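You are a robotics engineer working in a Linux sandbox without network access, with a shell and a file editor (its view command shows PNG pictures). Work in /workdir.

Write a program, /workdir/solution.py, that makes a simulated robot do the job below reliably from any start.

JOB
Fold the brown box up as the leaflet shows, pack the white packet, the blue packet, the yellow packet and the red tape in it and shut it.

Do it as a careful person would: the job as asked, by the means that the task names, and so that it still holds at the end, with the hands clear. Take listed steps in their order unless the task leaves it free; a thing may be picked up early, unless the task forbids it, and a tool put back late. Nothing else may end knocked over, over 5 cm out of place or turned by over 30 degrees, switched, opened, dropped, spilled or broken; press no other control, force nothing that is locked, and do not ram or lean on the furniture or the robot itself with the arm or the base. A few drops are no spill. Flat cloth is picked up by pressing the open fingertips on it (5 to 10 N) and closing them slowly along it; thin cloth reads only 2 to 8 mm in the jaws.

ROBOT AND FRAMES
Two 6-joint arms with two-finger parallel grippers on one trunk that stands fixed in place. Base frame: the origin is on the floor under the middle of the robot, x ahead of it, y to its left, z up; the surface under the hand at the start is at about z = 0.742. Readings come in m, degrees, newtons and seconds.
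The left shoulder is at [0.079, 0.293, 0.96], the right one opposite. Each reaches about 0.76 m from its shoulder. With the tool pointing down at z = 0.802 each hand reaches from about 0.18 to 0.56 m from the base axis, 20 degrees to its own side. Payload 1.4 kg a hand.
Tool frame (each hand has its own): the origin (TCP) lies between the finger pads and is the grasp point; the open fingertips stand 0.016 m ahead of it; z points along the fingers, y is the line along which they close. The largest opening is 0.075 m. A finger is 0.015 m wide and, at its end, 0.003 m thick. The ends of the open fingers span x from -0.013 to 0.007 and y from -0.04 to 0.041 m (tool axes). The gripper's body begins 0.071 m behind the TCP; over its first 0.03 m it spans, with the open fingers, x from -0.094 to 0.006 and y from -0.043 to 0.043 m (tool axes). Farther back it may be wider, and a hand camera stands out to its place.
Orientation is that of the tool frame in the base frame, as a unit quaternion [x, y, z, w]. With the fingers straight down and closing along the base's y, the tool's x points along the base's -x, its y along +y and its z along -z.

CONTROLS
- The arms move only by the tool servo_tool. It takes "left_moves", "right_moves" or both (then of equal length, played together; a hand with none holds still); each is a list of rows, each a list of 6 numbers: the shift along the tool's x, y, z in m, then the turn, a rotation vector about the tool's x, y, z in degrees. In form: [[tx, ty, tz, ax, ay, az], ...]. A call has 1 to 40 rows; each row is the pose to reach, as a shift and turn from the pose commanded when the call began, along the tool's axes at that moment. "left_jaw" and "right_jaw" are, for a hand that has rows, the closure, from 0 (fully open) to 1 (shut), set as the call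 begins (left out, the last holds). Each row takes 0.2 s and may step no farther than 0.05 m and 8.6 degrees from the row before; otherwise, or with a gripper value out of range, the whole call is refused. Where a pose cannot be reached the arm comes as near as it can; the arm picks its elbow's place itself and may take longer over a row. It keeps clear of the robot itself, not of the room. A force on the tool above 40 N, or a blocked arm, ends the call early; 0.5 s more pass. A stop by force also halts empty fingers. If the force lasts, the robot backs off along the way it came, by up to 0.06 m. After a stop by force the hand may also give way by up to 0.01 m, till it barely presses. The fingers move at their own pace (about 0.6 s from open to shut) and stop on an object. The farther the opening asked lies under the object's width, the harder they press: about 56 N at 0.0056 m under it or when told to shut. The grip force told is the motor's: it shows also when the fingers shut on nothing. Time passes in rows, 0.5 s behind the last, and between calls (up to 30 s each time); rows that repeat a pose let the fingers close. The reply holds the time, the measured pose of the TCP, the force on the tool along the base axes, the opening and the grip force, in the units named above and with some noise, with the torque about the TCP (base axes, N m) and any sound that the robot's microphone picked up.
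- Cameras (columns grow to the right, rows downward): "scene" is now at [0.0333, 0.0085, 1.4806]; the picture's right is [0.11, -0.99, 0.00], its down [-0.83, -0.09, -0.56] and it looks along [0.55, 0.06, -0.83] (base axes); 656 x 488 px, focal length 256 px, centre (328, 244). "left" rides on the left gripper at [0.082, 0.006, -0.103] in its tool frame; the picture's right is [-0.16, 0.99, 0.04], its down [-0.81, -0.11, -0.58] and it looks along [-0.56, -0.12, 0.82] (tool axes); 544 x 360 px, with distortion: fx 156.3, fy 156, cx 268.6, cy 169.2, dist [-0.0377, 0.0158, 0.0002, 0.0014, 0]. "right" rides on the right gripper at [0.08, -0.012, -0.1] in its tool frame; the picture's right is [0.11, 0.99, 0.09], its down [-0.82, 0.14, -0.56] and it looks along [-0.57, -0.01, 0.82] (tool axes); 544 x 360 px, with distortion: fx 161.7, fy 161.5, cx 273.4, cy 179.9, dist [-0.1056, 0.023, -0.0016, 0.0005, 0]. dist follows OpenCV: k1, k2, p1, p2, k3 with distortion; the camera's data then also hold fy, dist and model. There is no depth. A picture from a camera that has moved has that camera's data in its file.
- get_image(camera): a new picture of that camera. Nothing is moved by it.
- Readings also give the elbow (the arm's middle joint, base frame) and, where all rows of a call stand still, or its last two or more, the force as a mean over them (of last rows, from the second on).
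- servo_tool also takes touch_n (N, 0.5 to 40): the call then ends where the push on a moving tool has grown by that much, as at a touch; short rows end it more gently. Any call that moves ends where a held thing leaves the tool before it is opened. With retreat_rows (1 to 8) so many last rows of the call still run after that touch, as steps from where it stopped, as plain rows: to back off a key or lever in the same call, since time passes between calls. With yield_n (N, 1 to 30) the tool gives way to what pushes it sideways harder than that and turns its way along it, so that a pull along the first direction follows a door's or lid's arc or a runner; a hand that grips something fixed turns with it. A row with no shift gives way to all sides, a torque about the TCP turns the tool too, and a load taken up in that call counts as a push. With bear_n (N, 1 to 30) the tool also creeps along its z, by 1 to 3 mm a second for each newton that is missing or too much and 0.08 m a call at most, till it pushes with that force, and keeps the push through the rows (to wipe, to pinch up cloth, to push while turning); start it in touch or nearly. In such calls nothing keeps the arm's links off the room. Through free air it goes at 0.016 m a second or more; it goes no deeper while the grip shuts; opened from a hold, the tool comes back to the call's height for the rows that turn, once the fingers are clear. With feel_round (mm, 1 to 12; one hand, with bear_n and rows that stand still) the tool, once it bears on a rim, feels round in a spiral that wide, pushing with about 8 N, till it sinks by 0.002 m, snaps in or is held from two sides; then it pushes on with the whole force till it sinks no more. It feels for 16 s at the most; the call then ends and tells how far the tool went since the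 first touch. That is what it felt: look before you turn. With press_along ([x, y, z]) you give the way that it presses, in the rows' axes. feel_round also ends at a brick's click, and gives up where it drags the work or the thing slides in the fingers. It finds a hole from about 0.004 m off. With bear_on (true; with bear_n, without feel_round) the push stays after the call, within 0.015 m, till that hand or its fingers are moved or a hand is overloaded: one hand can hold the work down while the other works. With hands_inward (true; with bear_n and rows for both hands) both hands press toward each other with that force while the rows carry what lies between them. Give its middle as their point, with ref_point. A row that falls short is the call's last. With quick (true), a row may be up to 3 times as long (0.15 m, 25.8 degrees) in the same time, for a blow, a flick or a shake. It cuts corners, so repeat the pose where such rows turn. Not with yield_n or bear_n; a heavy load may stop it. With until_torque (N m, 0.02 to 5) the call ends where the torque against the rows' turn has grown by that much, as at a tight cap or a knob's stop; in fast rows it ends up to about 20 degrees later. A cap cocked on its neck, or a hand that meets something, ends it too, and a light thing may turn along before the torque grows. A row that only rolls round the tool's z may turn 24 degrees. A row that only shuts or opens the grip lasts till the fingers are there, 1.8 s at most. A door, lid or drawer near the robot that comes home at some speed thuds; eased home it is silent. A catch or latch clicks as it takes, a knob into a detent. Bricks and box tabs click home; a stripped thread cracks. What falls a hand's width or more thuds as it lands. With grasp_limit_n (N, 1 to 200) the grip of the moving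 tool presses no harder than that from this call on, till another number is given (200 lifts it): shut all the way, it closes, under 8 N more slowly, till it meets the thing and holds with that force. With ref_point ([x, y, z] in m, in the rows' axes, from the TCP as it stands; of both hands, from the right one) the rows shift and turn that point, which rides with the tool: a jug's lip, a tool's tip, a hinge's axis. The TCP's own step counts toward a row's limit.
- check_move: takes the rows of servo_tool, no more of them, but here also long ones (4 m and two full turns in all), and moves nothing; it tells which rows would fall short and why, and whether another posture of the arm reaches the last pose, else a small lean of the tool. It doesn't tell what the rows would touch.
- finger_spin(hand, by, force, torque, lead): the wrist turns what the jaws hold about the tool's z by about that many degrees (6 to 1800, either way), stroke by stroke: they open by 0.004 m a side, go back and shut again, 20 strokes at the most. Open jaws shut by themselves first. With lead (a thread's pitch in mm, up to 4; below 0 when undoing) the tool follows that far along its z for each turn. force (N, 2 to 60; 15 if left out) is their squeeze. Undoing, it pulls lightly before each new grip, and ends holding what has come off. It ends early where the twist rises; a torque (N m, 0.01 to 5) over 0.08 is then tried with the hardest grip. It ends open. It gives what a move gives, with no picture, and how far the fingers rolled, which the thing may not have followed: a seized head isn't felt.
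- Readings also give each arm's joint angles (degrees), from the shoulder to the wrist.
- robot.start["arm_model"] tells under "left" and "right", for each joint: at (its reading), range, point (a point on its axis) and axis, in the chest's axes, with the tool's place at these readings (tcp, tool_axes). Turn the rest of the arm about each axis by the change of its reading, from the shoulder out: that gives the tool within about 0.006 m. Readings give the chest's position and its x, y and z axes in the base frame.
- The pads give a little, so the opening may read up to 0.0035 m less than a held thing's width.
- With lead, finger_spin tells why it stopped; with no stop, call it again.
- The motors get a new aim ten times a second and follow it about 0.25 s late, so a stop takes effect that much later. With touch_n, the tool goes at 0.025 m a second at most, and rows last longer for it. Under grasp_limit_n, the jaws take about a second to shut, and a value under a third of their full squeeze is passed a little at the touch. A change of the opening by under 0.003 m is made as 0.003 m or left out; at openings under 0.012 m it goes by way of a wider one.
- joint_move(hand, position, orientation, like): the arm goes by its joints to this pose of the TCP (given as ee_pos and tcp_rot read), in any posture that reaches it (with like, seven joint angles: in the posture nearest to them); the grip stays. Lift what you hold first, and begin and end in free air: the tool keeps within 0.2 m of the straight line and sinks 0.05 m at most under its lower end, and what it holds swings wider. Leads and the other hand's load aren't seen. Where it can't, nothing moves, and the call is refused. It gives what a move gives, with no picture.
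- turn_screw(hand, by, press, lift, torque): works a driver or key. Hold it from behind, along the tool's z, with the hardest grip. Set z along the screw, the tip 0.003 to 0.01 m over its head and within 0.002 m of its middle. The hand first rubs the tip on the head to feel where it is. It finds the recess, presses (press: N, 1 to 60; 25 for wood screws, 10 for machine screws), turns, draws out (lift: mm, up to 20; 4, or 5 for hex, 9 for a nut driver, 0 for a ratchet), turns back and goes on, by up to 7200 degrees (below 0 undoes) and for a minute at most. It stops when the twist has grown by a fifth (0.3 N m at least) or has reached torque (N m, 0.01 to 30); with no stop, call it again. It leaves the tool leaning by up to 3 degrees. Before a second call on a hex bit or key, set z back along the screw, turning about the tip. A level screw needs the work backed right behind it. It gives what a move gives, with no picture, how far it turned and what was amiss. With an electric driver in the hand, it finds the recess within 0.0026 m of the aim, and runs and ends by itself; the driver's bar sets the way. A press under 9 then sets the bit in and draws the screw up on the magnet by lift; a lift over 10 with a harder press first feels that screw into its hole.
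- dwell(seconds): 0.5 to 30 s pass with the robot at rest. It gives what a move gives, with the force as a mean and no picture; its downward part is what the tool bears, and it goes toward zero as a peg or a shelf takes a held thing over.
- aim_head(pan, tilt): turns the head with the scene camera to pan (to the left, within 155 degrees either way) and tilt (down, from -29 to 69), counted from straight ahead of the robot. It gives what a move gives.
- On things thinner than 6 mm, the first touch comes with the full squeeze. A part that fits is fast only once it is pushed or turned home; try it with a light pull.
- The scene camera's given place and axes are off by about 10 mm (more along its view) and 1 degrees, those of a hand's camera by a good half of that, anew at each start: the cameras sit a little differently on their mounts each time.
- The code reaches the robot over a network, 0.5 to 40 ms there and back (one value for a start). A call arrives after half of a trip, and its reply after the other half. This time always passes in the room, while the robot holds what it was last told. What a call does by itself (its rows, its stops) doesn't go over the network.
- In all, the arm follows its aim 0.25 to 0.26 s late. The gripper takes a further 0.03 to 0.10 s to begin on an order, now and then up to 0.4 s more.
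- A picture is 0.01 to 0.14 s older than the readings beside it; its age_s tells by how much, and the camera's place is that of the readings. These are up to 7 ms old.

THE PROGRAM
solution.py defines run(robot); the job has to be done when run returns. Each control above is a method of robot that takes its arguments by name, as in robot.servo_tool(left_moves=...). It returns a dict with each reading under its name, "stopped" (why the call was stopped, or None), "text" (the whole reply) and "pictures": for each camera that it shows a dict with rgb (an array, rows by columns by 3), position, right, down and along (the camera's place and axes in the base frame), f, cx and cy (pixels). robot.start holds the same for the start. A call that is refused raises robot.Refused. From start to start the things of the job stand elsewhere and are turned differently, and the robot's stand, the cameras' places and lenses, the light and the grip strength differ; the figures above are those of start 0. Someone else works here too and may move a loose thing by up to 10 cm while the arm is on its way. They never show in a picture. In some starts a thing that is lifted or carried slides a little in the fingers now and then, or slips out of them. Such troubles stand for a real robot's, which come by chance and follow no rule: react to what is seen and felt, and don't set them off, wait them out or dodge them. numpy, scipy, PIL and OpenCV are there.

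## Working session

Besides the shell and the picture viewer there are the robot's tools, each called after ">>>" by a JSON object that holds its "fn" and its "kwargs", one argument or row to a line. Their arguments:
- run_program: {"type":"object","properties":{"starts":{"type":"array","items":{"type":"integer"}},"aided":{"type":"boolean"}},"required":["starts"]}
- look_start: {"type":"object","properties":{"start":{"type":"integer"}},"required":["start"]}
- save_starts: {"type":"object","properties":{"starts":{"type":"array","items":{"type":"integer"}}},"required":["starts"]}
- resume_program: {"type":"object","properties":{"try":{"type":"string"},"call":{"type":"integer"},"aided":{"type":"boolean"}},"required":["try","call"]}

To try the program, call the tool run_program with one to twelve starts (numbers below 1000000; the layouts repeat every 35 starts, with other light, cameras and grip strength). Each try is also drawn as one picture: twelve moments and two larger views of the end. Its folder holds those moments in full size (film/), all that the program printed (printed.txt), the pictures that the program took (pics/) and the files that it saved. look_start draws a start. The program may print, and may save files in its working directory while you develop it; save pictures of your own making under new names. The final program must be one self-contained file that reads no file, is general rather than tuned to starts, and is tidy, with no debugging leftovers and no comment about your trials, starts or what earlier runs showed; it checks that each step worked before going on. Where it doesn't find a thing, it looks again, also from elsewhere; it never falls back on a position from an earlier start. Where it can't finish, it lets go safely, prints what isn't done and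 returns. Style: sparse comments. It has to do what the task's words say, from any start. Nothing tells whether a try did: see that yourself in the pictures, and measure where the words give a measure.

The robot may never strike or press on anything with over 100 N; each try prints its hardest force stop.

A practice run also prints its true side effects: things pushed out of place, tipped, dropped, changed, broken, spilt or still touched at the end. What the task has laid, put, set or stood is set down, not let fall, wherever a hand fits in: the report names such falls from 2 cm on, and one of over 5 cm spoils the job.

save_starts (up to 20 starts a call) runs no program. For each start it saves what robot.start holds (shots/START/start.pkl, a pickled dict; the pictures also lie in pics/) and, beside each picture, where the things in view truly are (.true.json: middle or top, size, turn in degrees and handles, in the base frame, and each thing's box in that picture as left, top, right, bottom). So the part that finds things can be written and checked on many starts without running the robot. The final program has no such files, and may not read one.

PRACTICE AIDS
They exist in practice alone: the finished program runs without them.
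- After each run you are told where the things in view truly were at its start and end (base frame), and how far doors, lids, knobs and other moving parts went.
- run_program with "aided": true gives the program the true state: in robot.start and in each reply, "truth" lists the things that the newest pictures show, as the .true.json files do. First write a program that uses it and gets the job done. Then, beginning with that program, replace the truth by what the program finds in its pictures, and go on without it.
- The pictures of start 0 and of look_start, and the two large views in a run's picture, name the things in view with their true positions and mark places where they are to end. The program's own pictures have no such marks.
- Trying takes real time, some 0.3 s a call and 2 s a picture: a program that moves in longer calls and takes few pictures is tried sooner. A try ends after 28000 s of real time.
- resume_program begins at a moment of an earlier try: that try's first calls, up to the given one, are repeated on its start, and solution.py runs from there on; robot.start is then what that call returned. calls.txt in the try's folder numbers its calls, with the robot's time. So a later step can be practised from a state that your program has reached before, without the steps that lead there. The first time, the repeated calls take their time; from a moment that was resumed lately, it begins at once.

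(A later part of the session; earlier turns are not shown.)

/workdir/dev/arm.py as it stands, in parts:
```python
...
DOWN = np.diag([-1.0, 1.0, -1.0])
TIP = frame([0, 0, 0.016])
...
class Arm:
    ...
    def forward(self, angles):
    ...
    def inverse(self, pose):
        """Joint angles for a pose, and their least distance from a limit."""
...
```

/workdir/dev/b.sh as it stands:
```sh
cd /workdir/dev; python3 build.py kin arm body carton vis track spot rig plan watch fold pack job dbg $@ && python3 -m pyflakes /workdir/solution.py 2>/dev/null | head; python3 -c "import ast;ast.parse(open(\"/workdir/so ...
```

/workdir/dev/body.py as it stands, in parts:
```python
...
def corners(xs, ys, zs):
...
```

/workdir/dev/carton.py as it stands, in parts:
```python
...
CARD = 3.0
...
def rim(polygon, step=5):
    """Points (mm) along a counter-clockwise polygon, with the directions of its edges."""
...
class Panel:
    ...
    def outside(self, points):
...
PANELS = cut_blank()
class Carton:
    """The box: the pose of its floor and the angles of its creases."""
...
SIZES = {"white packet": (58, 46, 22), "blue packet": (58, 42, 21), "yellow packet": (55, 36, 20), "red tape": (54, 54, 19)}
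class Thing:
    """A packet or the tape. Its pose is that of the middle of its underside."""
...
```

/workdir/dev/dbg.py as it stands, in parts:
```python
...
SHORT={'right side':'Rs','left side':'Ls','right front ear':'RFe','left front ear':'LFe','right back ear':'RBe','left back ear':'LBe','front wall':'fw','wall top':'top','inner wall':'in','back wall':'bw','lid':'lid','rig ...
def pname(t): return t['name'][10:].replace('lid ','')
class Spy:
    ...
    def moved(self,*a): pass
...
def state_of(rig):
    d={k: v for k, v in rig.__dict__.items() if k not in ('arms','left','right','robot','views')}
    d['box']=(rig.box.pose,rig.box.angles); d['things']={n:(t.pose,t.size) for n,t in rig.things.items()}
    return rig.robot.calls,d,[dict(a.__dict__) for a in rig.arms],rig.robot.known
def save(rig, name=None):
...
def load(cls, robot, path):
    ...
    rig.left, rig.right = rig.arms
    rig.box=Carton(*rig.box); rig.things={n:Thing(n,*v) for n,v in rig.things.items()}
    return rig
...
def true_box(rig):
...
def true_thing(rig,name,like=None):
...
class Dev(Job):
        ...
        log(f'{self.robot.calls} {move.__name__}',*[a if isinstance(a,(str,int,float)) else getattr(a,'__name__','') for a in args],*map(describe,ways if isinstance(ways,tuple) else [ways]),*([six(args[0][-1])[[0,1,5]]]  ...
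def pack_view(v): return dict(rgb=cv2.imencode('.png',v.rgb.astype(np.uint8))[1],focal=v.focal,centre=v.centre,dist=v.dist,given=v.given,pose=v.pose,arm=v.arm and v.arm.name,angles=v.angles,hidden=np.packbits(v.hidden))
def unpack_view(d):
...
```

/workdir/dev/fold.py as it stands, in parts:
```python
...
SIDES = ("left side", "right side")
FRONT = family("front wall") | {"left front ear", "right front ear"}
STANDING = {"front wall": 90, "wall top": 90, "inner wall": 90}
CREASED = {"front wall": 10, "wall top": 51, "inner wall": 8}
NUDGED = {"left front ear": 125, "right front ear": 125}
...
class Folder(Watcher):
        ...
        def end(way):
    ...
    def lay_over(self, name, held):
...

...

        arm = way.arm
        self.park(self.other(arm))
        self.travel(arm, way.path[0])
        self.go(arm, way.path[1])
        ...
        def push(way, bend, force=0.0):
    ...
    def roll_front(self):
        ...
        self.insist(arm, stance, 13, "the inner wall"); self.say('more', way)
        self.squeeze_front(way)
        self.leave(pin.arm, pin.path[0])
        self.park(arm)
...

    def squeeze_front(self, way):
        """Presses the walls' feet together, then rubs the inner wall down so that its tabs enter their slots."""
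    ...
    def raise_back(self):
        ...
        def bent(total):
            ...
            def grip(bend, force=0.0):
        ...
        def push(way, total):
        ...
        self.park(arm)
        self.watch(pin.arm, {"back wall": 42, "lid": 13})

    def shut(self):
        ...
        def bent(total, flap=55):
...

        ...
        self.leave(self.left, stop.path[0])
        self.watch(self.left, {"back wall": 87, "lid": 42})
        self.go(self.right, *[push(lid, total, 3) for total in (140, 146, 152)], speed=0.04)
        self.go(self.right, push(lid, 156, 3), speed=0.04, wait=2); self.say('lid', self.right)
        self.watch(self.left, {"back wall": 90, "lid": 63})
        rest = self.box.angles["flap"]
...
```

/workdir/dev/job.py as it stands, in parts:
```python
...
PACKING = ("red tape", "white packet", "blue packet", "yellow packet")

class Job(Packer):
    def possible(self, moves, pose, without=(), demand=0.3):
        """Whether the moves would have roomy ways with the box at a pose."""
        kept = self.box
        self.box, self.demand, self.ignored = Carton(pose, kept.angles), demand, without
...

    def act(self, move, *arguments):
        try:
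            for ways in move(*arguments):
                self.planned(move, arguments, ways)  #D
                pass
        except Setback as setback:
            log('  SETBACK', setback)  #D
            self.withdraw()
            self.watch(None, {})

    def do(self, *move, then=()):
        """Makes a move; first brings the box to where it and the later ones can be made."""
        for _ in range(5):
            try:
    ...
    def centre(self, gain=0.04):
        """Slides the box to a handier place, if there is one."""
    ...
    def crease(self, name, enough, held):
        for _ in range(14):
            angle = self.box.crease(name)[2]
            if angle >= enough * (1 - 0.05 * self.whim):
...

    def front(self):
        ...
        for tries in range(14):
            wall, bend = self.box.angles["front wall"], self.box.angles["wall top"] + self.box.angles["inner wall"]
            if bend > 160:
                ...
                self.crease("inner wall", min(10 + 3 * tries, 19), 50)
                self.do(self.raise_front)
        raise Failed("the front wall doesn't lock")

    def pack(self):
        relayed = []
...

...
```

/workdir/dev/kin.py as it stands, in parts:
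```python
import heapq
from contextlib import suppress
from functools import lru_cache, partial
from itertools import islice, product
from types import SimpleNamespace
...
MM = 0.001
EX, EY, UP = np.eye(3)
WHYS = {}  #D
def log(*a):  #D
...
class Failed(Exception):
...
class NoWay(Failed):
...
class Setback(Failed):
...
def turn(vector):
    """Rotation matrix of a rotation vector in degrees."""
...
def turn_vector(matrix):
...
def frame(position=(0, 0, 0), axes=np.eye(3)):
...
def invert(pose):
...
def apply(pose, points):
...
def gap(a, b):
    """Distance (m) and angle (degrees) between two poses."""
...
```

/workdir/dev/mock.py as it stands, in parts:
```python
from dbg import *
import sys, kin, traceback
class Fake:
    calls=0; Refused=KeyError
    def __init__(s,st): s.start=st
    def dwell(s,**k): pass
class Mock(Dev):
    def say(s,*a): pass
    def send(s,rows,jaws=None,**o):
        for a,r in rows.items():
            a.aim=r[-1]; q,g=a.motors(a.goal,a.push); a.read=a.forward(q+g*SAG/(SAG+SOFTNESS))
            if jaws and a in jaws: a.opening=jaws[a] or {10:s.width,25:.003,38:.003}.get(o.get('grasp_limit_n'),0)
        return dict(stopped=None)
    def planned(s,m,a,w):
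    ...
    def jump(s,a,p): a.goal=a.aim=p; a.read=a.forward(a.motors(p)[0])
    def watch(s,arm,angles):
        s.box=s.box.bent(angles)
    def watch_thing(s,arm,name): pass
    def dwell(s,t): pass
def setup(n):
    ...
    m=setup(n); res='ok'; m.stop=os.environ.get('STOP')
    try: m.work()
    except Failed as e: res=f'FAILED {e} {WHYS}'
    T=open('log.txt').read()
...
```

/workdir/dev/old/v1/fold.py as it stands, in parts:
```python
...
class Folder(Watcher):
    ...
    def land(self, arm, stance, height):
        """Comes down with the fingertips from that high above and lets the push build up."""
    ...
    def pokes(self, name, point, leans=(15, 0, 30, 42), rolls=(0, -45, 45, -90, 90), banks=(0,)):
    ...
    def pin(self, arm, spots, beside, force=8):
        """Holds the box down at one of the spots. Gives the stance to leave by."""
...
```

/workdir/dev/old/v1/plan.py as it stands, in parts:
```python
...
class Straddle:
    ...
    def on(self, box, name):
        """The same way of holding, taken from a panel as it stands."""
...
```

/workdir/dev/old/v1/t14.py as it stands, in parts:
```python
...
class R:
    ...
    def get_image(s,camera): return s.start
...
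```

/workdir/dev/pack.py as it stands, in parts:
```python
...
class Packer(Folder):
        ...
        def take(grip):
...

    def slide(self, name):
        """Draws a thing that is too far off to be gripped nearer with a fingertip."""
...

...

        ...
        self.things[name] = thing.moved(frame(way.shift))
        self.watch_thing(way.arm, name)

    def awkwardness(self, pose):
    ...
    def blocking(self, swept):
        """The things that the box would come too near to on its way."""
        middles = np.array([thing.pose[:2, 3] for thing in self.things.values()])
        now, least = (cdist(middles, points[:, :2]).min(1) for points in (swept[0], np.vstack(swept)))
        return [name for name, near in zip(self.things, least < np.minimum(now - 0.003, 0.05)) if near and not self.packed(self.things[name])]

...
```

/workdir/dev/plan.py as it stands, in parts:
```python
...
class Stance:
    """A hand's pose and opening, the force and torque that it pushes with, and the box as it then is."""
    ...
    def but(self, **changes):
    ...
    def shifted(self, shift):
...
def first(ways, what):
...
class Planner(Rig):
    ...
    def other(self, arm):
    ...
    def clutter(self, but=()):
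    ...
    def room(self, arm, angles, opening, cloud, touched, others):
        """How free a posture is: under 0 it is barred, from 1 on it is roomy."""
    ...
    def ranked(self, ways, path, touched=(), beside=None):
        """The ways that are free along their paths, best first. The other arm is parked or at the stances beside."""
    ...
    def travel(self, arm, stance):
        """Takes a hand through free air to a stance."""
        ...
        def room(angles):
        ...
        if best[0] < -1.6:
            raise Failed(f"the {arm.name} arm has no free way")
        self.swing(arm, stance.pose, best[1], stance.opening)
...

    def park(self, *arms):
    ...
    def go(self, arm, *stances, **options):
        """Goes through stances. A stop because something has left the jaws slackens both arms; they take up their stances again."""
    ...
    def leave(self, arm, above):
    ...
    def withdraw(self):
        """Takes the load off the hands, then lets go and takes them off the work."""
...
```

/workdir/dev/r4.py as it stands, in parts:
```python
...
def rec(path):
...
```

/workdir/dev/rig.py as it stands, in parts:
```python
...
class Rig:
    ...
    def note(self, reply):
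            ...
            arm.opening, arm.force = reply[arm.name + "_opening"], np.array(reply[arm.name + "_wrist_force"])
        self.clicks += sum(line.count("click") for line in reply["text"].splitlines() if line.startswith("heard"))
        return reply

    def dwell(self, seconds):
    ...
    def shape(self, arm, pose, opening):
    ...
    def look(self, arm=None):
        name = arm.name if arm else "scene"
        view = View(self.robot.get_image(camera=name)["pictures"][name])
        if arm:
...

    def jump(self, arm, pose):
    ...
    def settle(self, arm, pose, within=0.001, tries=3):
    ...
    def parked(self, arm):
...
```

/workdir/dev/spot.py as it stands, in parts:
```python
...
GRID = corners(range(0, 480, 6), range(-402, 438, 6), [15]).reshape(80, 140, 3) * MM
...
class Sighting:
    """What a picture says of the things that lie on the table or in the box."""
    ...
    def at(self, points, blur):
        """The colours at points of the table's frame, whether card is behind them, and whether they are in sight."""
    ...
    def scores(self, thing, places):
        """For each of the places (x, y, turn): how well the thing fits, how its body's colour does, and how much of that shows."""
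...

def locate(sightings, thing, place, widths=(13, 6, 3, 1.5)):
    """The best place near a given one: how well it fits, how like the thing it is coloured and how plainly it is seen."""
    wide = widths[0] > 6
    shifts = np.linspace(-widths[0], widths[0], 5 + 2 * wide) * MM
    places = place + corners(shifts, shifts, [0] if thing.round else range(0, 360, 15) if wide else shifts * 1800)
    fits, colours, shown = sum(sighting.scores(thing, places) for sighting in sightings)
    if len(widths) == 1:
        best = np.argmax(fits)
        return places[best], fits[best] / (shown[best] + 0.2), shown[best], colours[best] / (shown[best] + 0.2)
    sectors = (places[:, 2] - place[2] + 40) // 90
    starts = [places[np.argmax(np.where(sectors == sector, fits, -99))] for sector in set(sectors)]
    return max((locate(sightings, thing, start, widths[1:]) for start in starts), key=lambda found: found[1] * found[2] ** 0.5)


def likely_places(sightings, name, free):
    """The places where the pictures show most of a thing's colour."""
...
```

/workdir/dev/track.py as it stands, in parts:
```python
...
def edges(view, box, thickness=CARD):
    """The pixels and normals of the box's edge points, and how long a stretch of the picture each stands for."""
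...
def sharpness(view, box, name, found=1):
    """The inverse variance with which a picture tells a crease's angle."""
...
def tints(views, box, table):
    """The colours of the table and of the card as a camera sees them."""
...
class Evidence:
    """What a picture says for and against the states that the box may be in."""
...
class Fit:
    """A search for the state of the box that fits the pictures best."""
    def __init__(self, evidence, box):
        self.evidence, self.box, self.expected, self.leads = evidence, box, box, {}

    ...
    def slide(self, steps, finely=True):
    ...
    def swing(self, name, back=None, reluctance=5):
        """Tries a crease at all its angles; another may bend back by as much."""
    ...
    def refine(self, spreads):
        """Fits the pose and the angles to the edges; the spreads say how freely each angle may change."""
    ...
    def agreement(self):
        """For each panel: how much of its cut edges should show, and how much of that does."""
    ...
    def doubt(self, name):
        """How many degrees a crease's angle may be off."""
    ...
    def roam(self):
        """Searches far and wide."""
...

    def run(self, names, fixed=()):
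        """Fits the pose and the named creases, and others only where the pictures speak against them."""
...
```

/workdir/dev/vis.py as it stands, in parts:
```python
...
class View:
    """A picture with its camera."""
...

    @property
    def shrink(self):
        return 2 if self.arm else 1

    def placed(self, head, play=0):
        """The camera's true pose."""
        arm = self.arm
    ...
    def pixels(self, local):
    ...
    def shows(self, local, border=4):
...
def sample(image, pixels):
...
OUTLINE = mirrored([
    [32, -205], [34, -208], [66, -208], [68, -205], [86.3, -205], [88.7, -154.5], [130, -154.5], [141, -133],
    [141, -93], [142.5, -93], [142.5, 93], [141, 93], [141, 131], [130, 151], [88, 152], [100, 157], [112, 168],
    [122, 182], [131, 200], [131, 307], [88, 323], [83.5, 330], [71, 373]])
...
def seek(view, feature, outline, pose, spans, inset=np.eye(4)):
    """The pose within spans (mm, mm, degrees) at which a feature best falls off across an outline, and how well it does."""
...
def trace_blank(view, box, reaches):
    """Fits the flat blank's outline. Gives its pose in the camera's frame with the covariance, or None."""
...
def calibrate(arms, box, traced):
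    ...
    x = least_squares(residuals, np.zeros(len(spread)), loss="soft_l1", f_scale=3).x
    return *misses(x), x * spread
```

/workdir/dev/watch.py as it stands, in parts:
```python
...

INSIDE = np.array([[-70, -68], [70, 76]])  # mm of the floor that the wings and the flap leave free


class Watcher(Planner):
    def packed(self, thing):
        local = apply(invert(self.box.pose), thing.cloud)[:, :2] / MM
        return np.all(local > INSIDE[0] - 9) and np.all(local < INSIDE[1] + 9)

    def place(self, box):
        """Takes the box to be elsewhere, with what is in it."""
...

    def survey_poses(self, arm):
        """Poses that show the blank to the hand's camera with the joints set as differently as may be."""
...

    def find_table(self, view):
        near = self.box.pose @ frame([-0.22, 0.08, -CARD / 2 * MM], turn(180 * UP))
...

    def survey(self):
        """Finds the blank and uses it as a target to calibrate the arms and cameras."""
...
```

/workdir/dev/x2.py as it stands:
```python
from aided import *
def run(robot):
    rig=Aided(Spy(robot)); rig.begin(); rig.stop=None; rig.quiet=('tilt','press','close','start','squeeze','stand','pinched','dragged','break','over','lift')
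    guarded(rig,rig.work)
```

```bash
cd /workdir/dev; export OMP_NUM_THREADS=1; python3 - <<'E'
s=open('kin.py').read().replace("from contextlib import suppress\n","from contextlib import suppress\nfrom copy import copy\n"); open('kin.py','w').write(s)

s=open('track.py').read()
a=s.index('    def run(self')
s=s[:a]+'''    def descend(self, names, steps):
        self.slide(steps, False)
        for _ in range(3):
            changed = [self.swing(name) for name in names]
            changed += [self.swing(PANELS[name].parent, name) for name in names if PANELS[name].parent in names and "ear" not in name and "wing" not in name]
            before = self.box.pose
            self.slide((4, 1.5))
            if gap(before, self.box.pose)[0] < 0.003 and (len(names) < 2 or not any(changed)):
                break
        return self.box, dict(self.leads)

    def run(self, names, fixed=()):
        """Fits the pose and the named creases, and others only where the pictures speak against them."""
        def spreads():
            return {name: 6 if name in self.leads else 0.6 for name, angle in self.box.angles.items()
                    if name in self.leads or abs(angle) > 4 and name not in fixed}

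        ends = [Fit(self.evidence, self.box).descend(names, steps) for steps in ((), (16, 6))]
        self.box, self.leads = max(ends, key=lambda end: self.score(end[0]))
        self.refine(spreads())
        shown, found = self.agreement()
        for name, odd in zip(PANELS, found < 0.5 * shown - 4):
            if odd and name not in (*names, "floor") and not self.swing(name, reluctance=90 if name in fixed else 30):
                del self.leads[name]
        if len(self.leads) > len(names):
            self.refine(spreads())
        shown, found = self.agreement()
        self.agreed = found.sum() / (shown.sum() + 30)
        return self
'''
s=s.replace("self.evidence, self.box, self.expected, self.leads = evidence, box, box, {}","self.evidence, self.box, self.leads, self.agreed = evidence, box, {}, 0")
open('track.py','w').write(s)

s=open('spot.py').read()
a=s.index('def locate'); b=s.index('def likely_places')
s=s[:a]+'''def locate(sightings, thing, place, widths=(13, 6, 3, 1.5)):
    """The best place near a given one: how well it fits, how plainly it is seen and how like the thing it is coloured."""
    wide = widths[0] > 6
    shifts = np.linspace(-widths[0], widths[0], 5 + 2 * wide) * MM
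    places = place + corners(shifts, shifts, [0] if thing.round else range(0, 360, 15) if wide else shifts * 1800)
    fits, colours, shown = sum(sighting.scores(thing, places) for sighting in sightings)
    if len(widths) == 1:
        k = np.argmax(fits)
        return SimpleNamespace(place=places[k], size=thing.size, fit=fits[k] / (shown[k] + 0.2), shown=shown[k], colour=colours[k] / (shown[k] + 0.2))
    sectors = (places[:, 2] - place[2] + 40) // 90
    starts = [places[np.argmax(np.where(sectors == sector, fits, -99))] for sector in set(sectors)]
    return max((locate(sightings, thing, start, widths[1:]) for start in starts), key=lambda found: found.fit * found.shown ** 0.5)


'''+s[b:]
open('spot.py','w').write(s)

s=open('watch.py').read()
a=s.index('    def survey_poses'); b=s.index('    def find_table')
s=s[:a]+'''    def vantages(self, arm, points, region, low, high):
        """Free poses in a region, with their postures, from which a hand's camera sees most of some points."""
        random, cloud = np.random.default_rng(0), np.vstack([self.clutter(), self.box.cloud()])
        others = [self.shape(self.other(arm), self.parked(self.other(arm)), 0.075)]
        for tries in range(8000):
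            place = apply(region, random.uniform(low, high))
            heading = np.degrees(np.arctan2(*(place - arm.points[0])[1::-1]))
            pitch, lean, roll = random.uniform([-55, -40, -95], [15, 40, 95])
            pose = frame(place, turn(heading * UP) @ turn(pitch * EY) @ turn(lean * EX) @ turn(roll * UP) @ DOWN)
            seen = apply(invert(pose @ arm.bracket), points)
            x, y = (seen[:, :2] / np.maximum(seen[:, 2:], 1e-3)).T
            if np.mean((np.abs(x) < 1.5) & (y > -0.95) & (y < np.where(np.abs(x) > 0.9, 0.8, 0))) > 0.62 - tries / 50000:
                angles, margin = arm.inverse(pose)
                if margin > 6 and self.room(arm, angles, 0.075, cloud, cloud, others) > 1.3:
                    yield angles, pose

    def survey_poses(self, arm):
        """Poses that show the blank to the hand's camera with the joints set as differently as may be."""
        edge = apply(self.box.pose, rim(OUTLINE, 15)[0] * MM)
        found = list(islice(self.vantages(arm, edge, self.box.pose, [-0.1, -0.3, 0.09], [0.18, 0.3, 0.18]), 80))
        chosen = found[:1]
        while len(chosen) < min(7, len(found)):
            chosen.append(max(found, key=lambda f: min(np.linalg.norm((f[0] - c[0]) / [20, 25, 30, 25, 25, 60]) for c in chosen)))
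        return [pose for _, pose in sorted(chosen, key=lambda c: c[0][5])]

'''+s[b:]
a=s.index('    def survey(self)')
s=s[:a]+'''    def find_blank(self):
        for pan, tilt in ((-15, 60), (5, 55), (-30, 52)):
            self.robot.aim_head(pan=pan, tilt=tilt)
            view = self.look()
            warmth = 15 * (view.rgb[..., 0] - view.rgb[..., 2]) / (view.rgb.sum(2) + 30)
            box, score = seek(view, warmth, OUTLINE, frame([0.45, 0, 0.7435], turn(180 * UP)), (300, 480, 180))
            log('blank %.2f' % score)  #D
            if score > 0.4:
                self.box = Carton(box)
                self.find_table(view)
                return view
        raise Failed("the box's blank is not in sight")

    def survey(self):
        """Finds the blank and uses it as a target to calibrate the arms and cameras. Tells whether that worked."""
        views, box = [self.find_blank()], self.box.pose
        for arm in self.arms:
            for pose in self.survey_poses(arm):
                self.travel(arm, Stance(pose, 0.075))
                views.append(self.look(arm))
            self.park(arm)
        views.append(self.look())
        for reaches in ((30, 25, 16, 10, 6, 3, 2), (12, 6, 3, 2, 2)):
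            traced = [(view, trace) for view in views if (trace := trace_blank(view, box, reaches if view.arm else (5, 3, 2)))]
            if sum(view.arm is None for view, _ in traced) < 2:
                return False
            self.head, box, misses = calibrate(self.arms, box, traced)
            for view in views:
                view.pose = view.placed(self.head)
        self.box = Carton(box)
        self.find_table(views[0])
        for arm in self.arms:
            arm.goal = arm.pose
        for camera in ("scene", "left", "right"):
            own = [view for view in views if view.camera == camera]
            self.tints[camera], self.lenses[camera] = tints(own, self.box, self.table), min(own, key=lambda view: view.hidden.sum())
        log('survey', len(traced), np.abs(misses).max(1), box[:3, 3] * 1000, turn_vector(box[:3, :3]))  #D
        return all(sum(view.arm is arm and np.abs(miss).max() < 8 for (view, _), miss in zip(traced, misses)) > 2 for arm in self.arms)

    def evidence(self, arm=None):
        view = self.look(arm)
        return Evidence(view, self.table, self.tints[view.camera])

    def peek(self, points, merit, earlier):
        """Looks at some points from the best new place, if any has merit."""
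        found, middle = [], frame(points.mean(0))
        for arm in self.arms:
            view, ready = copy(self.lenses[arm.name]), gap(arm.goal, self.parked(arm))[0] > 0.02
            for _, pose in islice(self.vantages(arm, points, middle, [-0.17, -0.17, 0.06], [0.1, 0.17, 0.17]), 80):
                view.pose = pose @ arm.bracket @ arm.mount
                novelty = min(0.15, *(gap(view.pose, each.view.pose)[0] for each in earlier)) / 0.15
                found.append((merit(view) * novelty * (1 + ready), arm, pose))
        for worth, arm, pose in sorted(found, key=lambda entry: -entry[0])[:5]:
            if worth > 0.02:
                with suppress(NoWay):
                    self.park(self.other(arm))
                    self.travel(arm, Stance(pose, 0.075))
                    return [self.evidence(arm)]
        return []

    def watch(self, arm, angles, still=False):
        """Sees how the box and the things are now. The angles are those expected of the creases just worked on."""
        expected, fixed = self.box.bent(angles), LOCKED if self.clicks else {}
        names = [name for name, panel in PANELS.items() if name not in fixed and (name in angles or "ear" in name and angles.get(panel.parent, 0) > 80)]
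        evidence = [self.evidence(each) for each in {arm: 0, None: 0}]
        for peeks in range(4):
            fit = Fit(evidence, expected.bent(fixed)).run(names, fixed)
            if fit.agreed < 0.62:
                fit = max(fit, Fit(evidence, expected.bent(fixed)).roam().run(names, fixed), key=lambda each: each.score(each.box))
            unsure = sorted((name for name in fit.leads if fit.doubt(name) > 4.5 + 1.5 * peeks), key=fit.doubt)
            self.watched(fit, evidence, expected, names, fixed, unsure)  #D
            self.place(fit.box)
            if still or peeks == 3 or fit.agreed > 0.62 and len(evidence) > 1 and not unsure:
                break
            if unsure and fit.agreed > 0.62:
                more = self.peek(self.box.cloud(unsure)[::8], lambda view: sum(sharpness(view, self.box, name) ** 0.5 for name in unsure) ** 2, evidence)
            else:
                more = self.peek(self.box.cloud(["floor"])[::8], lambda view: edges(view, self.box)[2].mean(), evidence)
            if not more:
                break
            evidence += more
        if fit.agreed < 0.4 and not still:
            raise Failed("the box is not to be seen as it should be")
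        return self.spot(self.sightings(evidence), self.things)

    def sightings(self, evidence):
        return [Sighting(each, self.table, self.box, [self.leaflet] + [self.box.cloud([name]) for name in PANELS]) for each in evidence]

    def spot(self, sightings, names, tumbled=False):
        """Finds things, first where they were. Gives the names of those that are seen."""
        free = cdist(apply(self.table, GRID.reshape(-1, 3))[:, :2], self.leaflet[::2, :2]).min(1).reshape(GRID.shape[:2]) > 0.025
        seen = set()
        for name in names:
            thing, finds = self.things.get(name), []
            if thing:
                place = six(invert(self.table) @ thing.pose)[[0, 1, 5]] * [MM, MM, 1]
                finds = [(locate(sightings, thing, place, (6, 3, 1.5)), 0.45)]
                if finds[0][0].shown < 0.5 and self.packed(thing) and not tumbled:
                    continue
            if not thing or finds[0][0].fit < 0.8:
                faces = [np.take(SIZES[name], order) for order in ((0, 1, 2), (0, 2, 1), (1, 2, 0))[:3 if tumbled else 1]]
                places = [*likely_places(sightings, name, free), *(find.place for find, _ in finds)]
                finds += [(locate(sightings, Thing(name, np.eye(4), size), place), 0.62) for size in faces for place in places]
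            find, least = max(finds, key=lambda entry: entry[0].fit - entry[1] - 9 * (entry[0].shown < 0.5 or entry[0].colour < 0.1))
            if find.fit > least and find.shown >= 0.5 and find.colour >= 0.1:
                seen.add(name)
                now = Thing(name, self.table @ frame(find.place * [1, 1, 0], turn(find.place[2] * UP)), find.size)
                if PANELS["floor"].outside(apply(invert(self.box.pose), now.pose[:3, 3]) / MM) < 0:
                    now = now.moved(frame(CARD * MM * UP))
                if not thing or find.shown > 1.8 or np.any(np.greater(gap(thing.pose, now.pose), (0.005, 8))):
                    self.things[name] = now
            self.spotted(name, find, name in seen)  #D
        return seen

    def census(self):
        """Looks for all the things, if need be from several places. Gives the names of those that are not found."""
        def merit(view):
            local = apply(invert(view.pose), points)
            steepness = (view.pose[2, 3] - self.table[2, 3]) / np.linalg.norm(local, axis=1)
            return np.mean(view.shows(local) * (sample(view.hidden, view.pixels(local)) == 0) * steepness ** 2)

        self.park(*self.arms)
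        sightings = self.sightings([self.evidence()])
        missing = set(SIZES) - self.spot(sightings, SIZES)
        places = [self.things[name].pose for name in self.things if name in missing]
        for place in places + [self.box.pose] + [self.table @ frame(place) for place in corners((0.1, 0.28), (0.3, 0, -0.25), [0])]:
            if not missing:
                break
            points = apply(place, corners((-0.05, 0, 0.05), (-0.05, 0, 0.05), [0.02]))
            sightings += self.sightings(self.peek(points, merit, sightings))
            missing -= self.spot(sightings, missing, True)
        return missing
'''
s=s.replace('''class Watcher(Planner):
''','''class Watcher(Planner):
    def __init__(self, robot):
        super().__init__(robot)
        self.things, self.tints, self.lenses = {}, {}, {}

''').replace('''leave free
''','''leave free
STANDING = {"front wall": 90, "wall top": 90, "inner wall": 90}
LOCKED = dict.fromkeys([*STANDING, "left side", "right side", "left front ear", "right front ear"], 90)
''')
open('watch.py','w').write(s)

s=open('vis.py').read().replace("    return *misses(x), x * spread","    return misses(x)").replace('''    @property
    def shrink''','''    @property
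    def camera(self):
        return self.arm.name if self.arm else "scene"

    @property
    def shrink'''); open('vis.py','w').write(s)
s=open('plan.py').read().replace('raise Failed(f"the {arm.name} arm has no free way")','raise NoWay(f"the {arm.name} arm has no free way")'); open('plan.py','w').write(s)
s=open('fold.py').read().replace('STANDING = {"front wall": 90, "wall top": 90, "inner wall": 90}\n','')
s=s.replace('self.watch(pin.arm, {"back wall": 42, "lid": 13})','self.watch(pin.arm, {"back wall": 42, "lid": 13, "flap": 55})')
s=s.replace('self.watch(self.left, {"back wall": 87, "lid": 42})','self.watch(self.left, {"back wall": 87, "lid": 42, "flap": 55}, True)').replace('self.watch(self.left, {"back wall": 90, "lid": 63})','self.watch(self.left, {"back wall": 90, "lid": 63, "flap": self.box.angles["flap"]}, True)')
open('fold.py','w').write(s)
s=open('rig.py').read().replace('view = View(self.robot.get_image(camera=name)["pictures"][name])','view = View(self.hear(self.robot.get_image(camera=name))["pictures"][name])').replace('''        self.clicks += sum(''','''        return self.hear(reply)

    def hear(self, reply):
        self.clicks += sum('''); open('rig.py','w').write(s)
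E
grep -h -i "heard" ../runs/100_*/log.txt | sed 's/^ *# [0-9]* //' | cut -c1-120 | sed 's/[0-9.]\+/N/g' | sort | uniq -c | sort -rn | head; grep -h -E "^(survey|table)" ../runs/100_*/log.txt | cut -c1-130 | grep survey; grep -n "def first" -A7 *.py | head -9
```

```text
      8 servo_tool  ['heard: click, click']
survey 0.62 111111111111111 [0.2 1.2 0.8 1.9 0.6 0.6 0.6 0.7 1.4 0.9 1.4 0.5 1.4 0.6 0.7] 
survey 0.63 111111111111111 [0.4 1.1 1.1 1.1 0.9 0.9 1.5 0.8 0.7 0.9 1.3 0.8 1.3 0.5 0.5] 
survey 0.63 111111111111111 [0.5 0.9 0.8 0.6 1.1 0.5 0.7 0.9 1.6 0.9 1.9 1.1 1.1 0.9 0.7] 
survey 0.70 111111111111111 [0.4 1.  1.3 2.1 0.6 0.5 0.9 0.9 1.2 0.9 1.  1.3 1.2 1.1 0.7] 
survey 0.73 111111111111111 [0.3 1.  1.5 1.  2.4 1.5 1.  1.7 0.8 1.2 0.9 1.  0.9 0.5 0.5] 
survey 0.82 111111111111111 [0.3 0.7 0.9 0.9 0.6 1.2 0.8 0.9 1.3 1.1 1.9 1.1 0.9 0.4 1.1] 
survey 0.60 111111111111111 [0.2 0.6 1.  1.8 2.6 1.9 1.  0.8 1.6 1.6 1.3 0.5 1.5 1.2 1. ] 
survey 0.63 111111111111111 [0.1 0.8 1.  0.6 2.3 0.6 0.9 0.9 0.6 0.5 1.2 1.1 0.6 1.5 0.4] 
survey 0.84 111111111111111 [0.4 0.8 0.7 1.3 1.  0.4 0.8 0.6 1.  1.3 0.8 1.4 1.3 1.6 1.9] 
survey 0.60 111111111111111 [0.3 0.9 1.7 0.6 0.5 1.1 0.6 1.  1.  1.2 0.8 0.5 1.2 1.7 0.8] 
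plan.py:61:def first(ways, what):
plan.py-62-    for way in ways:
plan.py-63-        return way
plan.py-64-    raise NoWay(f"no hand gets at {what}")
plan.py-65-
plan.py-66-
plan.py-67-class Planner(Rig):
plan.py-68-    demand, whim, ignored = 0.0, 0.0, ()
--
```

```bash
cd /workdir/dev; export OMP_NUM_THREADS=1; python3 - <<'E'
import re
for f in ('fold','pack'):
    s=open(f+'.py').read(); s=re.sub(r'self\.watch\((arm|way\.arm|pin\.arm|self\.left), ','self.watch(',s).replace('self.watch({})','self.watch()').replace('}, True)','}, still=True)'); open(f+'.py','w').write(s)
for f in ('watch','plan'):
    s=open(f+'.py').read().replace("gap(arm.goal, self.parked(arm))[0] > 0.02","self.out(arm)"); open(f+'.py','w').write(s)
s=open('rig.py').read().rstrip('\n')+'''

    def out(self, arm):
        return gap(arm.goal, self.parked(arm))[0] > 0.02
'''; open('rig.py','w').write(s)
s=open('watch.py').read()
s=s.replace("def watch(self, arm, angles, still=False):","def watch(self, angles=(), still=False):")
s=s.replace('''        expected, fixed = self.box.bent(angles), LOCKED if self.clicks else {}
''','''        angles = dict(angles)
        fixed = LOCKED if self.clicks and self.box.bent(angles).angles["inner wall"] > 60 else {}
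        expected = self.box.bent({**angles, **fixed})
''').replace("expected.bent(fixed)","expected").replace("[self.evidence(each) for each in {arm: 0, None: 0}]","[self.evidence(arm) for arm in self.arms if self.out(arm) and not arm.push.any()] + [self.evidence()]")
s=s.replace("The angles are those expected of the creases just worked on.","The angles are those expected of the creases just worked on.")
open('watch.py','w').write(s)

s=open('fold.py').read()
s=s.replace('''        self.squeeze_front(way)
        self.leave(pin''','''        self.box = self.box.bent(STANDING)
        self.squeeze_front(way)
        self.leave(pin''')
s=s.replace('''        self.watch({name: self.box.angles[name] for name in ("back wall", "lid", "flap")})''','''        self.watch({name: self.box.angles[name] for name in COVER})

    def press_lid(self):
        """Presses the lid down on the walls."""
        def path(way):
            stance = way.at(way.place, 14)
            return [stance.shifted(0.06 * UP), stance]

        way = first(self.ranked(self.pokes(apply(self.box.pose, [0, -0.06, 0.053])), path, {*PANELS, *SIZES}), "the lid")
        yield way

        self.park(self.other(way.arm))
        self.land(way.arm, *way.path); self.say('pressed', way.arm)
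        self.dwell(4)
        self.leave(way.arm, way.path[0])
        self.watch({name: self.box.angles[name] for name in COVER})''')
s=s.replace('CREASED = ','COVER = ("back wall", "lid", "flap")\nCREASED = ')
open('fold.py','w').write(s)

s=open('pack.py').read()
a=s.index('        arm = way.arm\n        self.park(self.other(arm))\n        self.travel(arm, way.grip'); b=s.index('    def slide')
s=s[:a]+'''        def holding():
            return abs(arm.opening - way.grip.width) < 0.006

        def set_down(stance):
            self.move({arm: stance.shifted(-0.002 * UP).pose}, speed=0.05, wait=1); self.say('set', arm)
            self.go(arm, stance, grasp_limit_n=200, wait=2)
            self.go(arm, stance.shifted(0.066 * UP), speed=0.06)

        arm, before = way.arm, self.things[name].pose
        self.park(self.other(arm))
        self.travel(arm, way.grip.path[0])
        if name not in self.watch(still=True) or np.any(np.greater(gap(before, self.things[name].pose), (0.008, 10))):
            return
        motion = self.things[name].pose @ invert(before)
        above, start, raised = (stance.but(pose=motion @ stance.pose) for stance in way.grip.path)
        self.go(arm, above, start.shifted(0.024 * UP))
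        self.settle(arm, arm.goal)
        self.go(arm, start.but(pose=frame(-0.024 * UP) @ arm.goal), speed=0.04, wait=1); self.say('down', arm)
        if arm.pose[2, 3] > start.pose[2, 3] + 0.008:
            raise Setback(f"the fingers came down on the {name}")
        self.go(arm, start, jaws={arm: 0}, grasp_limit_n=10, wait=6); self.say('grip', arm)
        self.unsettled.add(name)
        for leg in ([raised], way.path[1:-2], way.path[-2:-1]):
            if not holding() or self.move({arm: [stance.pose for stance in leg]}, speed=0.06, wait=1)["stopped"]:
                if holding():
                    self.move({arm: [frame((raised.pose - arm.pose)[2, 3] * UP) @ arm.pose, raised.pose]}, speed=0.06)
                if holding():
                    set_down(start)
                raise Setback(f"the {name} is not carried off")
            self.say('leg', arm)  #D
        set_down(way.path[-1])
        self.unsettled.remove(name)
        self.things[name] = self.things[name].moved(way.motion @ invert(motion))
        self.watch()

'''+s[b:]
s=s.replace("        self.watch_thing(way.arm, name)\n","        self.watch()\n").replace("for thing in self.things.values()])\n        now","for thing in self.things.values()]).reshape(-1, 2)\n        now")
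open('pack.py','w').write(s)
s=open('watch.py').read().replace("self.things, self.tints, self.lenses = {}, {}, {}","self.things, self.tints, self.lenses, self.unsettled = {}, {}, {}, set()")
s=s.replace('''                now = Thing(name, self.table @ frame(find.place * [1, 1, 0], turn(find.place[2] * UP)), find.size)
''','''                spin = find.place[2] if not thing else place[2] + ((find.place[2] - place[2] + 90) % 180 - 90) * (not thing.round)
                now = Thing(name, self.table @ frame(find.place * [1, 1, 0], turn(find.place[2] * UP)), find.size)
'''.split('\n',1)[1])
open('watch.py','w').write(s)

s=open('job.py').read()
a=s.index('    def act'); b=s.index('    def do(')
s=s[:a]+'''    def act(self, move, *arguments):
        steps = move(*arguments)
        self.planned(move, arguments, next(steps))  #D next(steps)
        try:
            next(steps, None)
        except (NoWay, Setback) as setback:  #D except (NoWay, Setback):
            log('  SETBACK', setback)  #D
            self.withdraw()
            self.watch({name: self.box.angles[name] for name in self.working}, still=True)
            self.park(*self.arms)
            self.watch({name: self.box.angles[name] for name in self.working})

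'''+s[b:]
s=s.replace('''class Job(Packer):
''','''class Job(Packer):
    working = ()  # the creases that a mishap may have changed

''')
s=s.replace('''held):
        for _ in range(14):''','''held):
        self.working = [name]
        for _ in range(14):''')
s=s.replace('''            wall, bend = self.box.angles["front wall"]''','''            self.working = STANDING
            wall, bend = self.box.angles["front wall"]''').replace('''                self.do(self.raise_front)''','''                self.working = STANDING
                self.do(self.raise_front)''')
a=s.index('    def pack(self)')
s=s[:a]+'''    def prepare(self):
        for arm in self.arms:
            self.jump(arm, arm.forward(np.r_[arm.inverse(arm.read)[0][0], arm.inverse(self.parked(arm))[0][1:]]))
            self.jump(arm, self.parked(arm))
        if not any(self.survey() for _ in range(3)):
            raise Failed("the cameras don't agree on the blank")
        self.census()

    def fold_tray(self):
        sides = SIDES[::1 if self.box.pose[0, 3] < 0.39 else -1]
        for side in sides[::1 if self.possible([(self.stroke, sides[0], 150)], self.box.pose, demand=0.0) else -1]:
            self.crease(side, 83, 150)
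            self.centre()
        for ear in ("left front", "right front", "left back", "right back"):
            self.crease(ear + " ear", 77, 150)
        self.front()

    def fold_lid(self):
        self.centre()
        for side in ("left", "right"):
            self.crease(side + " wing", 89, 165)
        self.crease("flap", 45, 97)
        self.working = COVER
        for _ in range(4):
            self.do(self.raise_back, then=[(self.shut,)])
            if self.box.angles["back wall"] > 28:
                return
        raise Failed("the back wall doesn't come up")

    def pack(self):
        self.working, relayed = (), []
        for _ in range(30):
            if missing := self.census():
                raise Failed("not found: the " + ", the ".join(missing))
            loose = [name for name in PACKING if not self.packed(self.things[name])]
            for name in self.unsettled - set(loose):
                self.unsettled.remove(name)
                with suppress(NoWay):
                    self.act(self.carry, name, self.slots)
                break
            else:
                if not loose:
                    return
                self.pack_one(loose, relayed)
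        raise Failed("the things don't get into the box")

    def pack_one(self, loose, relayed):
        """Takes one of the things into the box, or else nearer to it."""
        moves = [(self.carry, name, self.slots) for name in loose] + [(self.carry, name, self.spots) for name in loose]
        for move in [move for move in moves if relayed.count(move) < 2] + [(self.slide, name) for name in loose]:
            with suppress(NoWay):
                self.act(*move)
                relayed += [move] * (self.spots in move)
                return
        self.do(*moves[0])

    def close(self):
        self.working, pressed = COVER, False
        for _ in range(6):
            total, tucked = self.box.angles["back wall"] + self.box.angles["lid"], self.box.angles["flap"] > 78
            if tucked and total > (174 if pressed else 180):
                return
            pressed = tucked and total > 166
            self.do(self.press_lid if pressed else self.shut)
        raise Failed("the lid doesn't stay shut")

    def work(self):
        stages = {"find the box": self.prepare, "fold its walls": self.fold_tray, "fold its lid": self.fold_lid,
                  "pack it": self.pack, "shut it": self.close}
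        try:
            for task in list(stages):
                stages[task]()
                del stages[task]
        except (Failed, self.robot.Refused) as trouble:
            self.ended(trouble)  #D
            print(f"Not done: {', '.join(stages)} ({trouble}).")
            self.withdraw()
        with suppress(Failed):
            self.park(*self.arms)


def run(robot):
    Job(robot).work()
'''
open('job.py','w').write(s)

s=open('dbg.py').read()
s=s.replace("def pack_view(v)",'''    def ended(self,e):
        import traceback
        log('END',self.robot.calls,repr(e),WHYS,[(f.name,f.lineno) for f in traceback.extract_tb(e.__traceback__)][-5:]); self.fault=e
    def watched(self,fit,evidence,expected,names,fixed,unsure):
        r=self.robot; b=fit.box; out=f'  {r.calls} see{len(evidence)} {fit.agreed:.2f}'
        shift=six(invert(expected.pose)@b.pose)[[0,1,5]]
        if np.abs(shift).max()>6: out+=' moved%.0f,%.0f/%.0f'%tuple(shift)
        T=None
        if r.truth:
            if not hasattr(self,'off'): t=r.known['brown box']; self.off=b.pose@invert(frame([*t['centre'][:2],b.pose[2,3]],turn(UP*t['yaw'])))
            T=true_box(self); e=six(invert(T.pose)@b.pose)[[0,1,5]]; fresh={pname(t) for t in r.truth}|{pname({'name':k}) for k,c in r.age.items() if c>r.calls-3}
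            if np.abs(e*[1,1,2]).max()>4: out+=' POSE!%.0f,%.0f/%.0f'%tuple(e)
        for n in NAMES[1:]:
            bad=T and n in fresh and abs(T.angles[n]-b.angles[n])>8 and n not in fixed
            if n in fit.leads or bad: out+=f' {SHORT[n]}={b.angles[n]:.0f}'+(f'/{T.angles[n]:.0f}' if T and n in fresh else '')+'!'*bool(bad)+(f'?{fit.doubt(n):.0f}' if n in unsure else '')
        log(out); self.record('box',evidence,dict(angles=expected.angles,names=names,fixed=fixed,fit=(b.pose,b.angles)))
    def record(self,kind,evidence,more):
        os.makedirs('rec',exist_ok=True)
        pickle.dump(dict(kind=kind,views=[pack_view(e.view) for e in evidence],state=state_of(self),age=dict(self.robot.age),**more),open(f'rec/{self.robot.calls}.pkl','wb'))
    def spotted(self,name,find,seen):
        r=self.robot; e=np.zeros(3)
        if r.truth and hasattr(self,'off') and name in self.things and r.age.get(name,0)>r.calls-3: e=six(invert(true_thing(self,name,self.things[name].pose).pose)@self.things[name].pose)[[0,1,5]]
        if np.abs(e).max()>7 or find.shown>.5 and find.fit<.6: log(f'  {r.calls} spot {name[0]} {seen} fit {find.fit:.2f} shown {find.shown:.1f} col {find.colour:.2f}',e)
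    def census(self):
        if self.robot.truth and not hasattr(self,'off'): t=self.robot.known['brown box']; self.off=self.box.pose@invert(frame([*t['centre'][:2],self.box.pose[2,3]],turn(UP*t['yaw'])))
        c=self.robot.calls; missing=Job.census(self)
        if missing or self.robot.calls>c+4: log('  census',self.robot.calls-c,missing)
        return missing
    def sightings(self,evidence):
        if evidence and not os.path.exists(f'rec/{self.robot.calls}.pkl'): self.record('thing',evidence,{})
        return Job.sightings(self,evidence)
def pack_view(v)''')
s=s.replace("d['box']=(rig.box.pose,rig.box.angles);","d['lenses']={k:pack_view(v,0) for k,v in rig.lenses.items()}; d.pop('fault',0); d['box']=(rig.box.pose,rig.box.angles);")
s=s.replace("def pack_view(v): return dict(rgb=cv2.imencode('.png',v.rgb.astype(np.uint8))[1]","def pack_view(v,k=1): return dict(rgb=cv2.imencode('.png',(k*v.rgb).astype(np.uint8))[1]").replace("arm=v.arm and v.arm.name","arm=getattr(v.arm,'name',v.arm)")
s=s.replace("    rig.box=Carton(*rig.box);","    rig.lenses={k:unpack_view(v) for k,v in d.get('lenses',{}).items()}; rig.box=Carton(*rig.box);")
open('dbg.py','w').write(s)

s=open('mock.py').read()
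s=s.replace('''    def watch(s,arm,angles):
        s.box=s.box.bent(angles)
    def watch_thing(s,arm,name): pass
''','''    def watch(s,angles=(),still=False):
        s.box=s.box.bent(dict(angles)); return set(SIZES)
    def prepare(s): pass
    def census(s): s.park(*s.arms)
''').replace('''    try: m.work()
    except Failed as e: res=f'FAILED {e} {WHYS}\'''','''    m.work()
    if hasattr(m,'fault'): res=f'FAILED {m.fault} {WHYS}\'''')
open('mock.py','w').write(s)
open('aided.py','w').write('''from dbg import *
QUIET=('tilt','press','close','start','squeeze','stand','pinched','dragged','break','over','lift')
def guarded(rig,f):
    try: f()
    except Exception as e: rig.ended(e)
    else: log('DONE',rig.robot.calls,rig.robot.time)
    save(rig)
def resumed(robot,cls=Dev):
    name=open('/workdir/dev/resume.txt').read().split()
    for n in name:
        rig=load(cls,robot,n); rig.quiet=(); rig.snaps=()
        if all(np.linalg.norm((a.read@invert(TIP))[:3,3]-robot.start[a.name+'_ee_pos'])<.0015 for a in rig.arms) and n.split('/')[0][3:]==os.path.basename(os.getcwd())[3:] or len(name)==1: return rig
''')
open('x2.py','w').write('''from aided import *
def run(robot):
    rig=Dev(Spy(robot)); rig.quiet=QUIET
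    guarded(rig,rig.work)
''')
E
bash b.sh aided x2; bash mall.sh 3 6
cat > w1.py <<'E'
# offline test of watch/peek/census on a recorded moment
from r4 import *
from e1 import true_clean
d=rec('100_start150/711'); d0=rec(sorted(glob.glob('/workdir/runs/100_start150/rec/*.pkl'))[0])
rig=load(Dev,None,'100_start150/708'); rig.robot=SimpleNamespace(calls=1,truth=None,known={},age={}); rig.unsettled=set(); os.chdir('/tmp')
V={v.arm:v for v in d['views']}; hand=[k for k in V if k][0]
rig.tints={c:tints([V[None if c=='scene' else hand]],d['true'],rig.table) for c in ('scene','left','right')}; rig.lenses={c:V[hand] for c in ('left','right')}
def look(arm=None):
    v=copy(V[hand if arm else None]); v.arm=arm; v.hidden=v.hidden.copy(); return v
rig.look=look; rig.travel=lambda a,s:print('travel',a.name,six(invert(rig.box.pose)@s.pose)[:3])
t=time.time(); rig.things={}; print(rig.census(),time.time()-t,{n[0]:six(t.pose)[[0,1,2,5]] for n,t in rig.things.items()})
print(rig.watch({'flap':55,'left back ear':88}),time.time()-t)
rig.peek(rig.box.cloud(['flap'])[::8],lambda v:sharpness(v,rig.box,'flap'),[rig.evidence()]); print(time.time()-t)
print(rig.spot(rig.sightings([rig.evidence()]),SIZES,True),time.time()-t); Fit([rig.evidence()],rig.box).roam(); print(time.time()-t)
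E
rm -f /tmp/log.txt; python3 w1.py; cat /tmp/log.txt
```

```text
3 19s drags 2 carries 4 slides 0 lacks 1 ok
6 21s drags 3 carries 5 slides 1 lacks 1 ok
travel left [ 234.8 -557.5  263.6]Traceback (most recent call last):
  File "/workdir/dev/w1.py", line 11, in <module>
    t=time.time(); rig.things={}; print(rig.census(),time.time()-t,{n[0]:six(t.pose)[[0,1,2,5]] for n,t in rig.things.items()})
                                        ~~~~~~~~~~^^
  File "/workdir/dev/dbg.py", line 106, in census
    c=self.robot.calls; missing=Job.census(self)
                                ~~~~~~~~~~^^^^^^
  File "/workdir/dev/watch.py", line 189, in census
    sightings = self.sightings([self.evidence()])
  File "/workdir/dev/dbg.py", line 110, in sightings
    if evidence and not os.path.exists(f'rec/{self.robot.calls}.pkl'): self.record('thing',evidence,{})
                                                                       ~~~~~~~~~~~^^^^^^^^^^^^^^^^^^^^^
  File "/workdir/dev/dbg.py", line 99, in record
    pickle.dump(dict(kind=kind,views=[pack_view(e.view) for e in evidence],state=state_of(self),age=dict(self.robot.age),**more),open(f'rec/{self.robot.calls}.pkl','wb'))
    ~~~~~~~~~~~^^^^^^^^^^^^^^^^^^^^^^^^^^^^^^^^^^^^^^^^^^^^^^^^^^^^^^^^^^^^^^^^^^^^^^^^^^^^^^^^^^^^^^^^^^^^^^^^^^^^^^^^^^^^^^^^^^^^^^^^^^^^^^^^^^^^^^^^^^^^^^^^^^^^^^^^^^^
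_pickle.PicklingError: Can't pickle <function <lambda> at 0x7f7485f5d940>: attribute lookup <lambda> on __main__ failed
cat: /tmp/log.txt: No such file or directory
```

```bash
cd /workdir/dev; export OMP_NUM_THREADS=1; sed -i 's/^rig.look=look;/rig.record=lambda *a:0; rig.look=look;/' w1.py; python3 w1.py 2>&1 | tail -22 | cut -c1-220; cat /tmp/log.txt; df -h /workdir | tail -1; du -sh ../runs/100_start150 ../runs
```

```text
travel left [ 234.8 -557.5  263.6]
travel left [-63.7  -8.8 161.8]
set() 2.9076178073883057 {'w': array([344. , 159.9, 734.9,  59.2]), 'b': array([429.9, 229.8, 734.9, -77.3]), 'y': array([438.4, 124.4, 734.9, -74.5]), 'r': array([570.8, 214.6, 734.9,   5.9])}
{'white packet', 'blue packet', 'yellow packet', 'red tape'} 4.780672073364258
travel left [ 230.5 -556.9  263.6]
travel right [-37.5 267.4 257.2]
5.60836124420166
{'white packet', 'blue packet', 'yellow packet'} 7.046018600463867
8.795212268829346
  1 see2 0.79 flap=56 LBe=87
/dev/vda        252G  5.6G   76G   7% /
99M	../runs/100_start150
3.9G	../runs
```

```bash
cd /workdir/dev; bash b.sh aided x2; cat brief.py last.sh
```

```text
import sys,glob,re
# one line per run of moves
for d in sorted(glob.glob(f'/workdir/runs/{sys.argv[1]}*')):
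    out=[];last=None
    for l in open(d+'/log.txt'):
        l=l.rstrip()
        m=re.match(r'(\d+) ([a-z_]+) ?([a-z ]*)',l)
        if m:
            key=m.group(2)+' '+m.group(3).strip()
            if key!=last: out.append(f'| {m.group(1)} '+(m.group(2) if m.group(2) not in('stroke','fold_ear') else '')+(' '+m.group(3)[:1] if m.group(2) in('carry','slide') else ''))
            last=key
        elif ' watch:' in l: out.append(','.join(w for w in l.split('|')[1].split() if not re.match(r'box|[BRWY]=',w)) or '.')
        elif 'click' in l or 'thud' in l: out.append(re.search('heard: ([a-z, ]*)',l).group(1).upper())
        elif 'SETBACK' in l or 'lacks' in l or 'ERR' in l: out.append('<'+l.strip()[:60]+'>')
        elif l.startswith(('END','DONE')): out.append(l[:230])
    t=' '.join(out)
    if len(sys.argv)>2 and sys.argv[2] in t: t=t[t.index(sys.argv[2])-5:]
    print(d.split('/')[-1],t)
cd /workdir; d=$(ls -d runs/* | tail -1); cat $d/log.txt | cut -c1-220; python3 dev/show.py $(basename $d) $@
```

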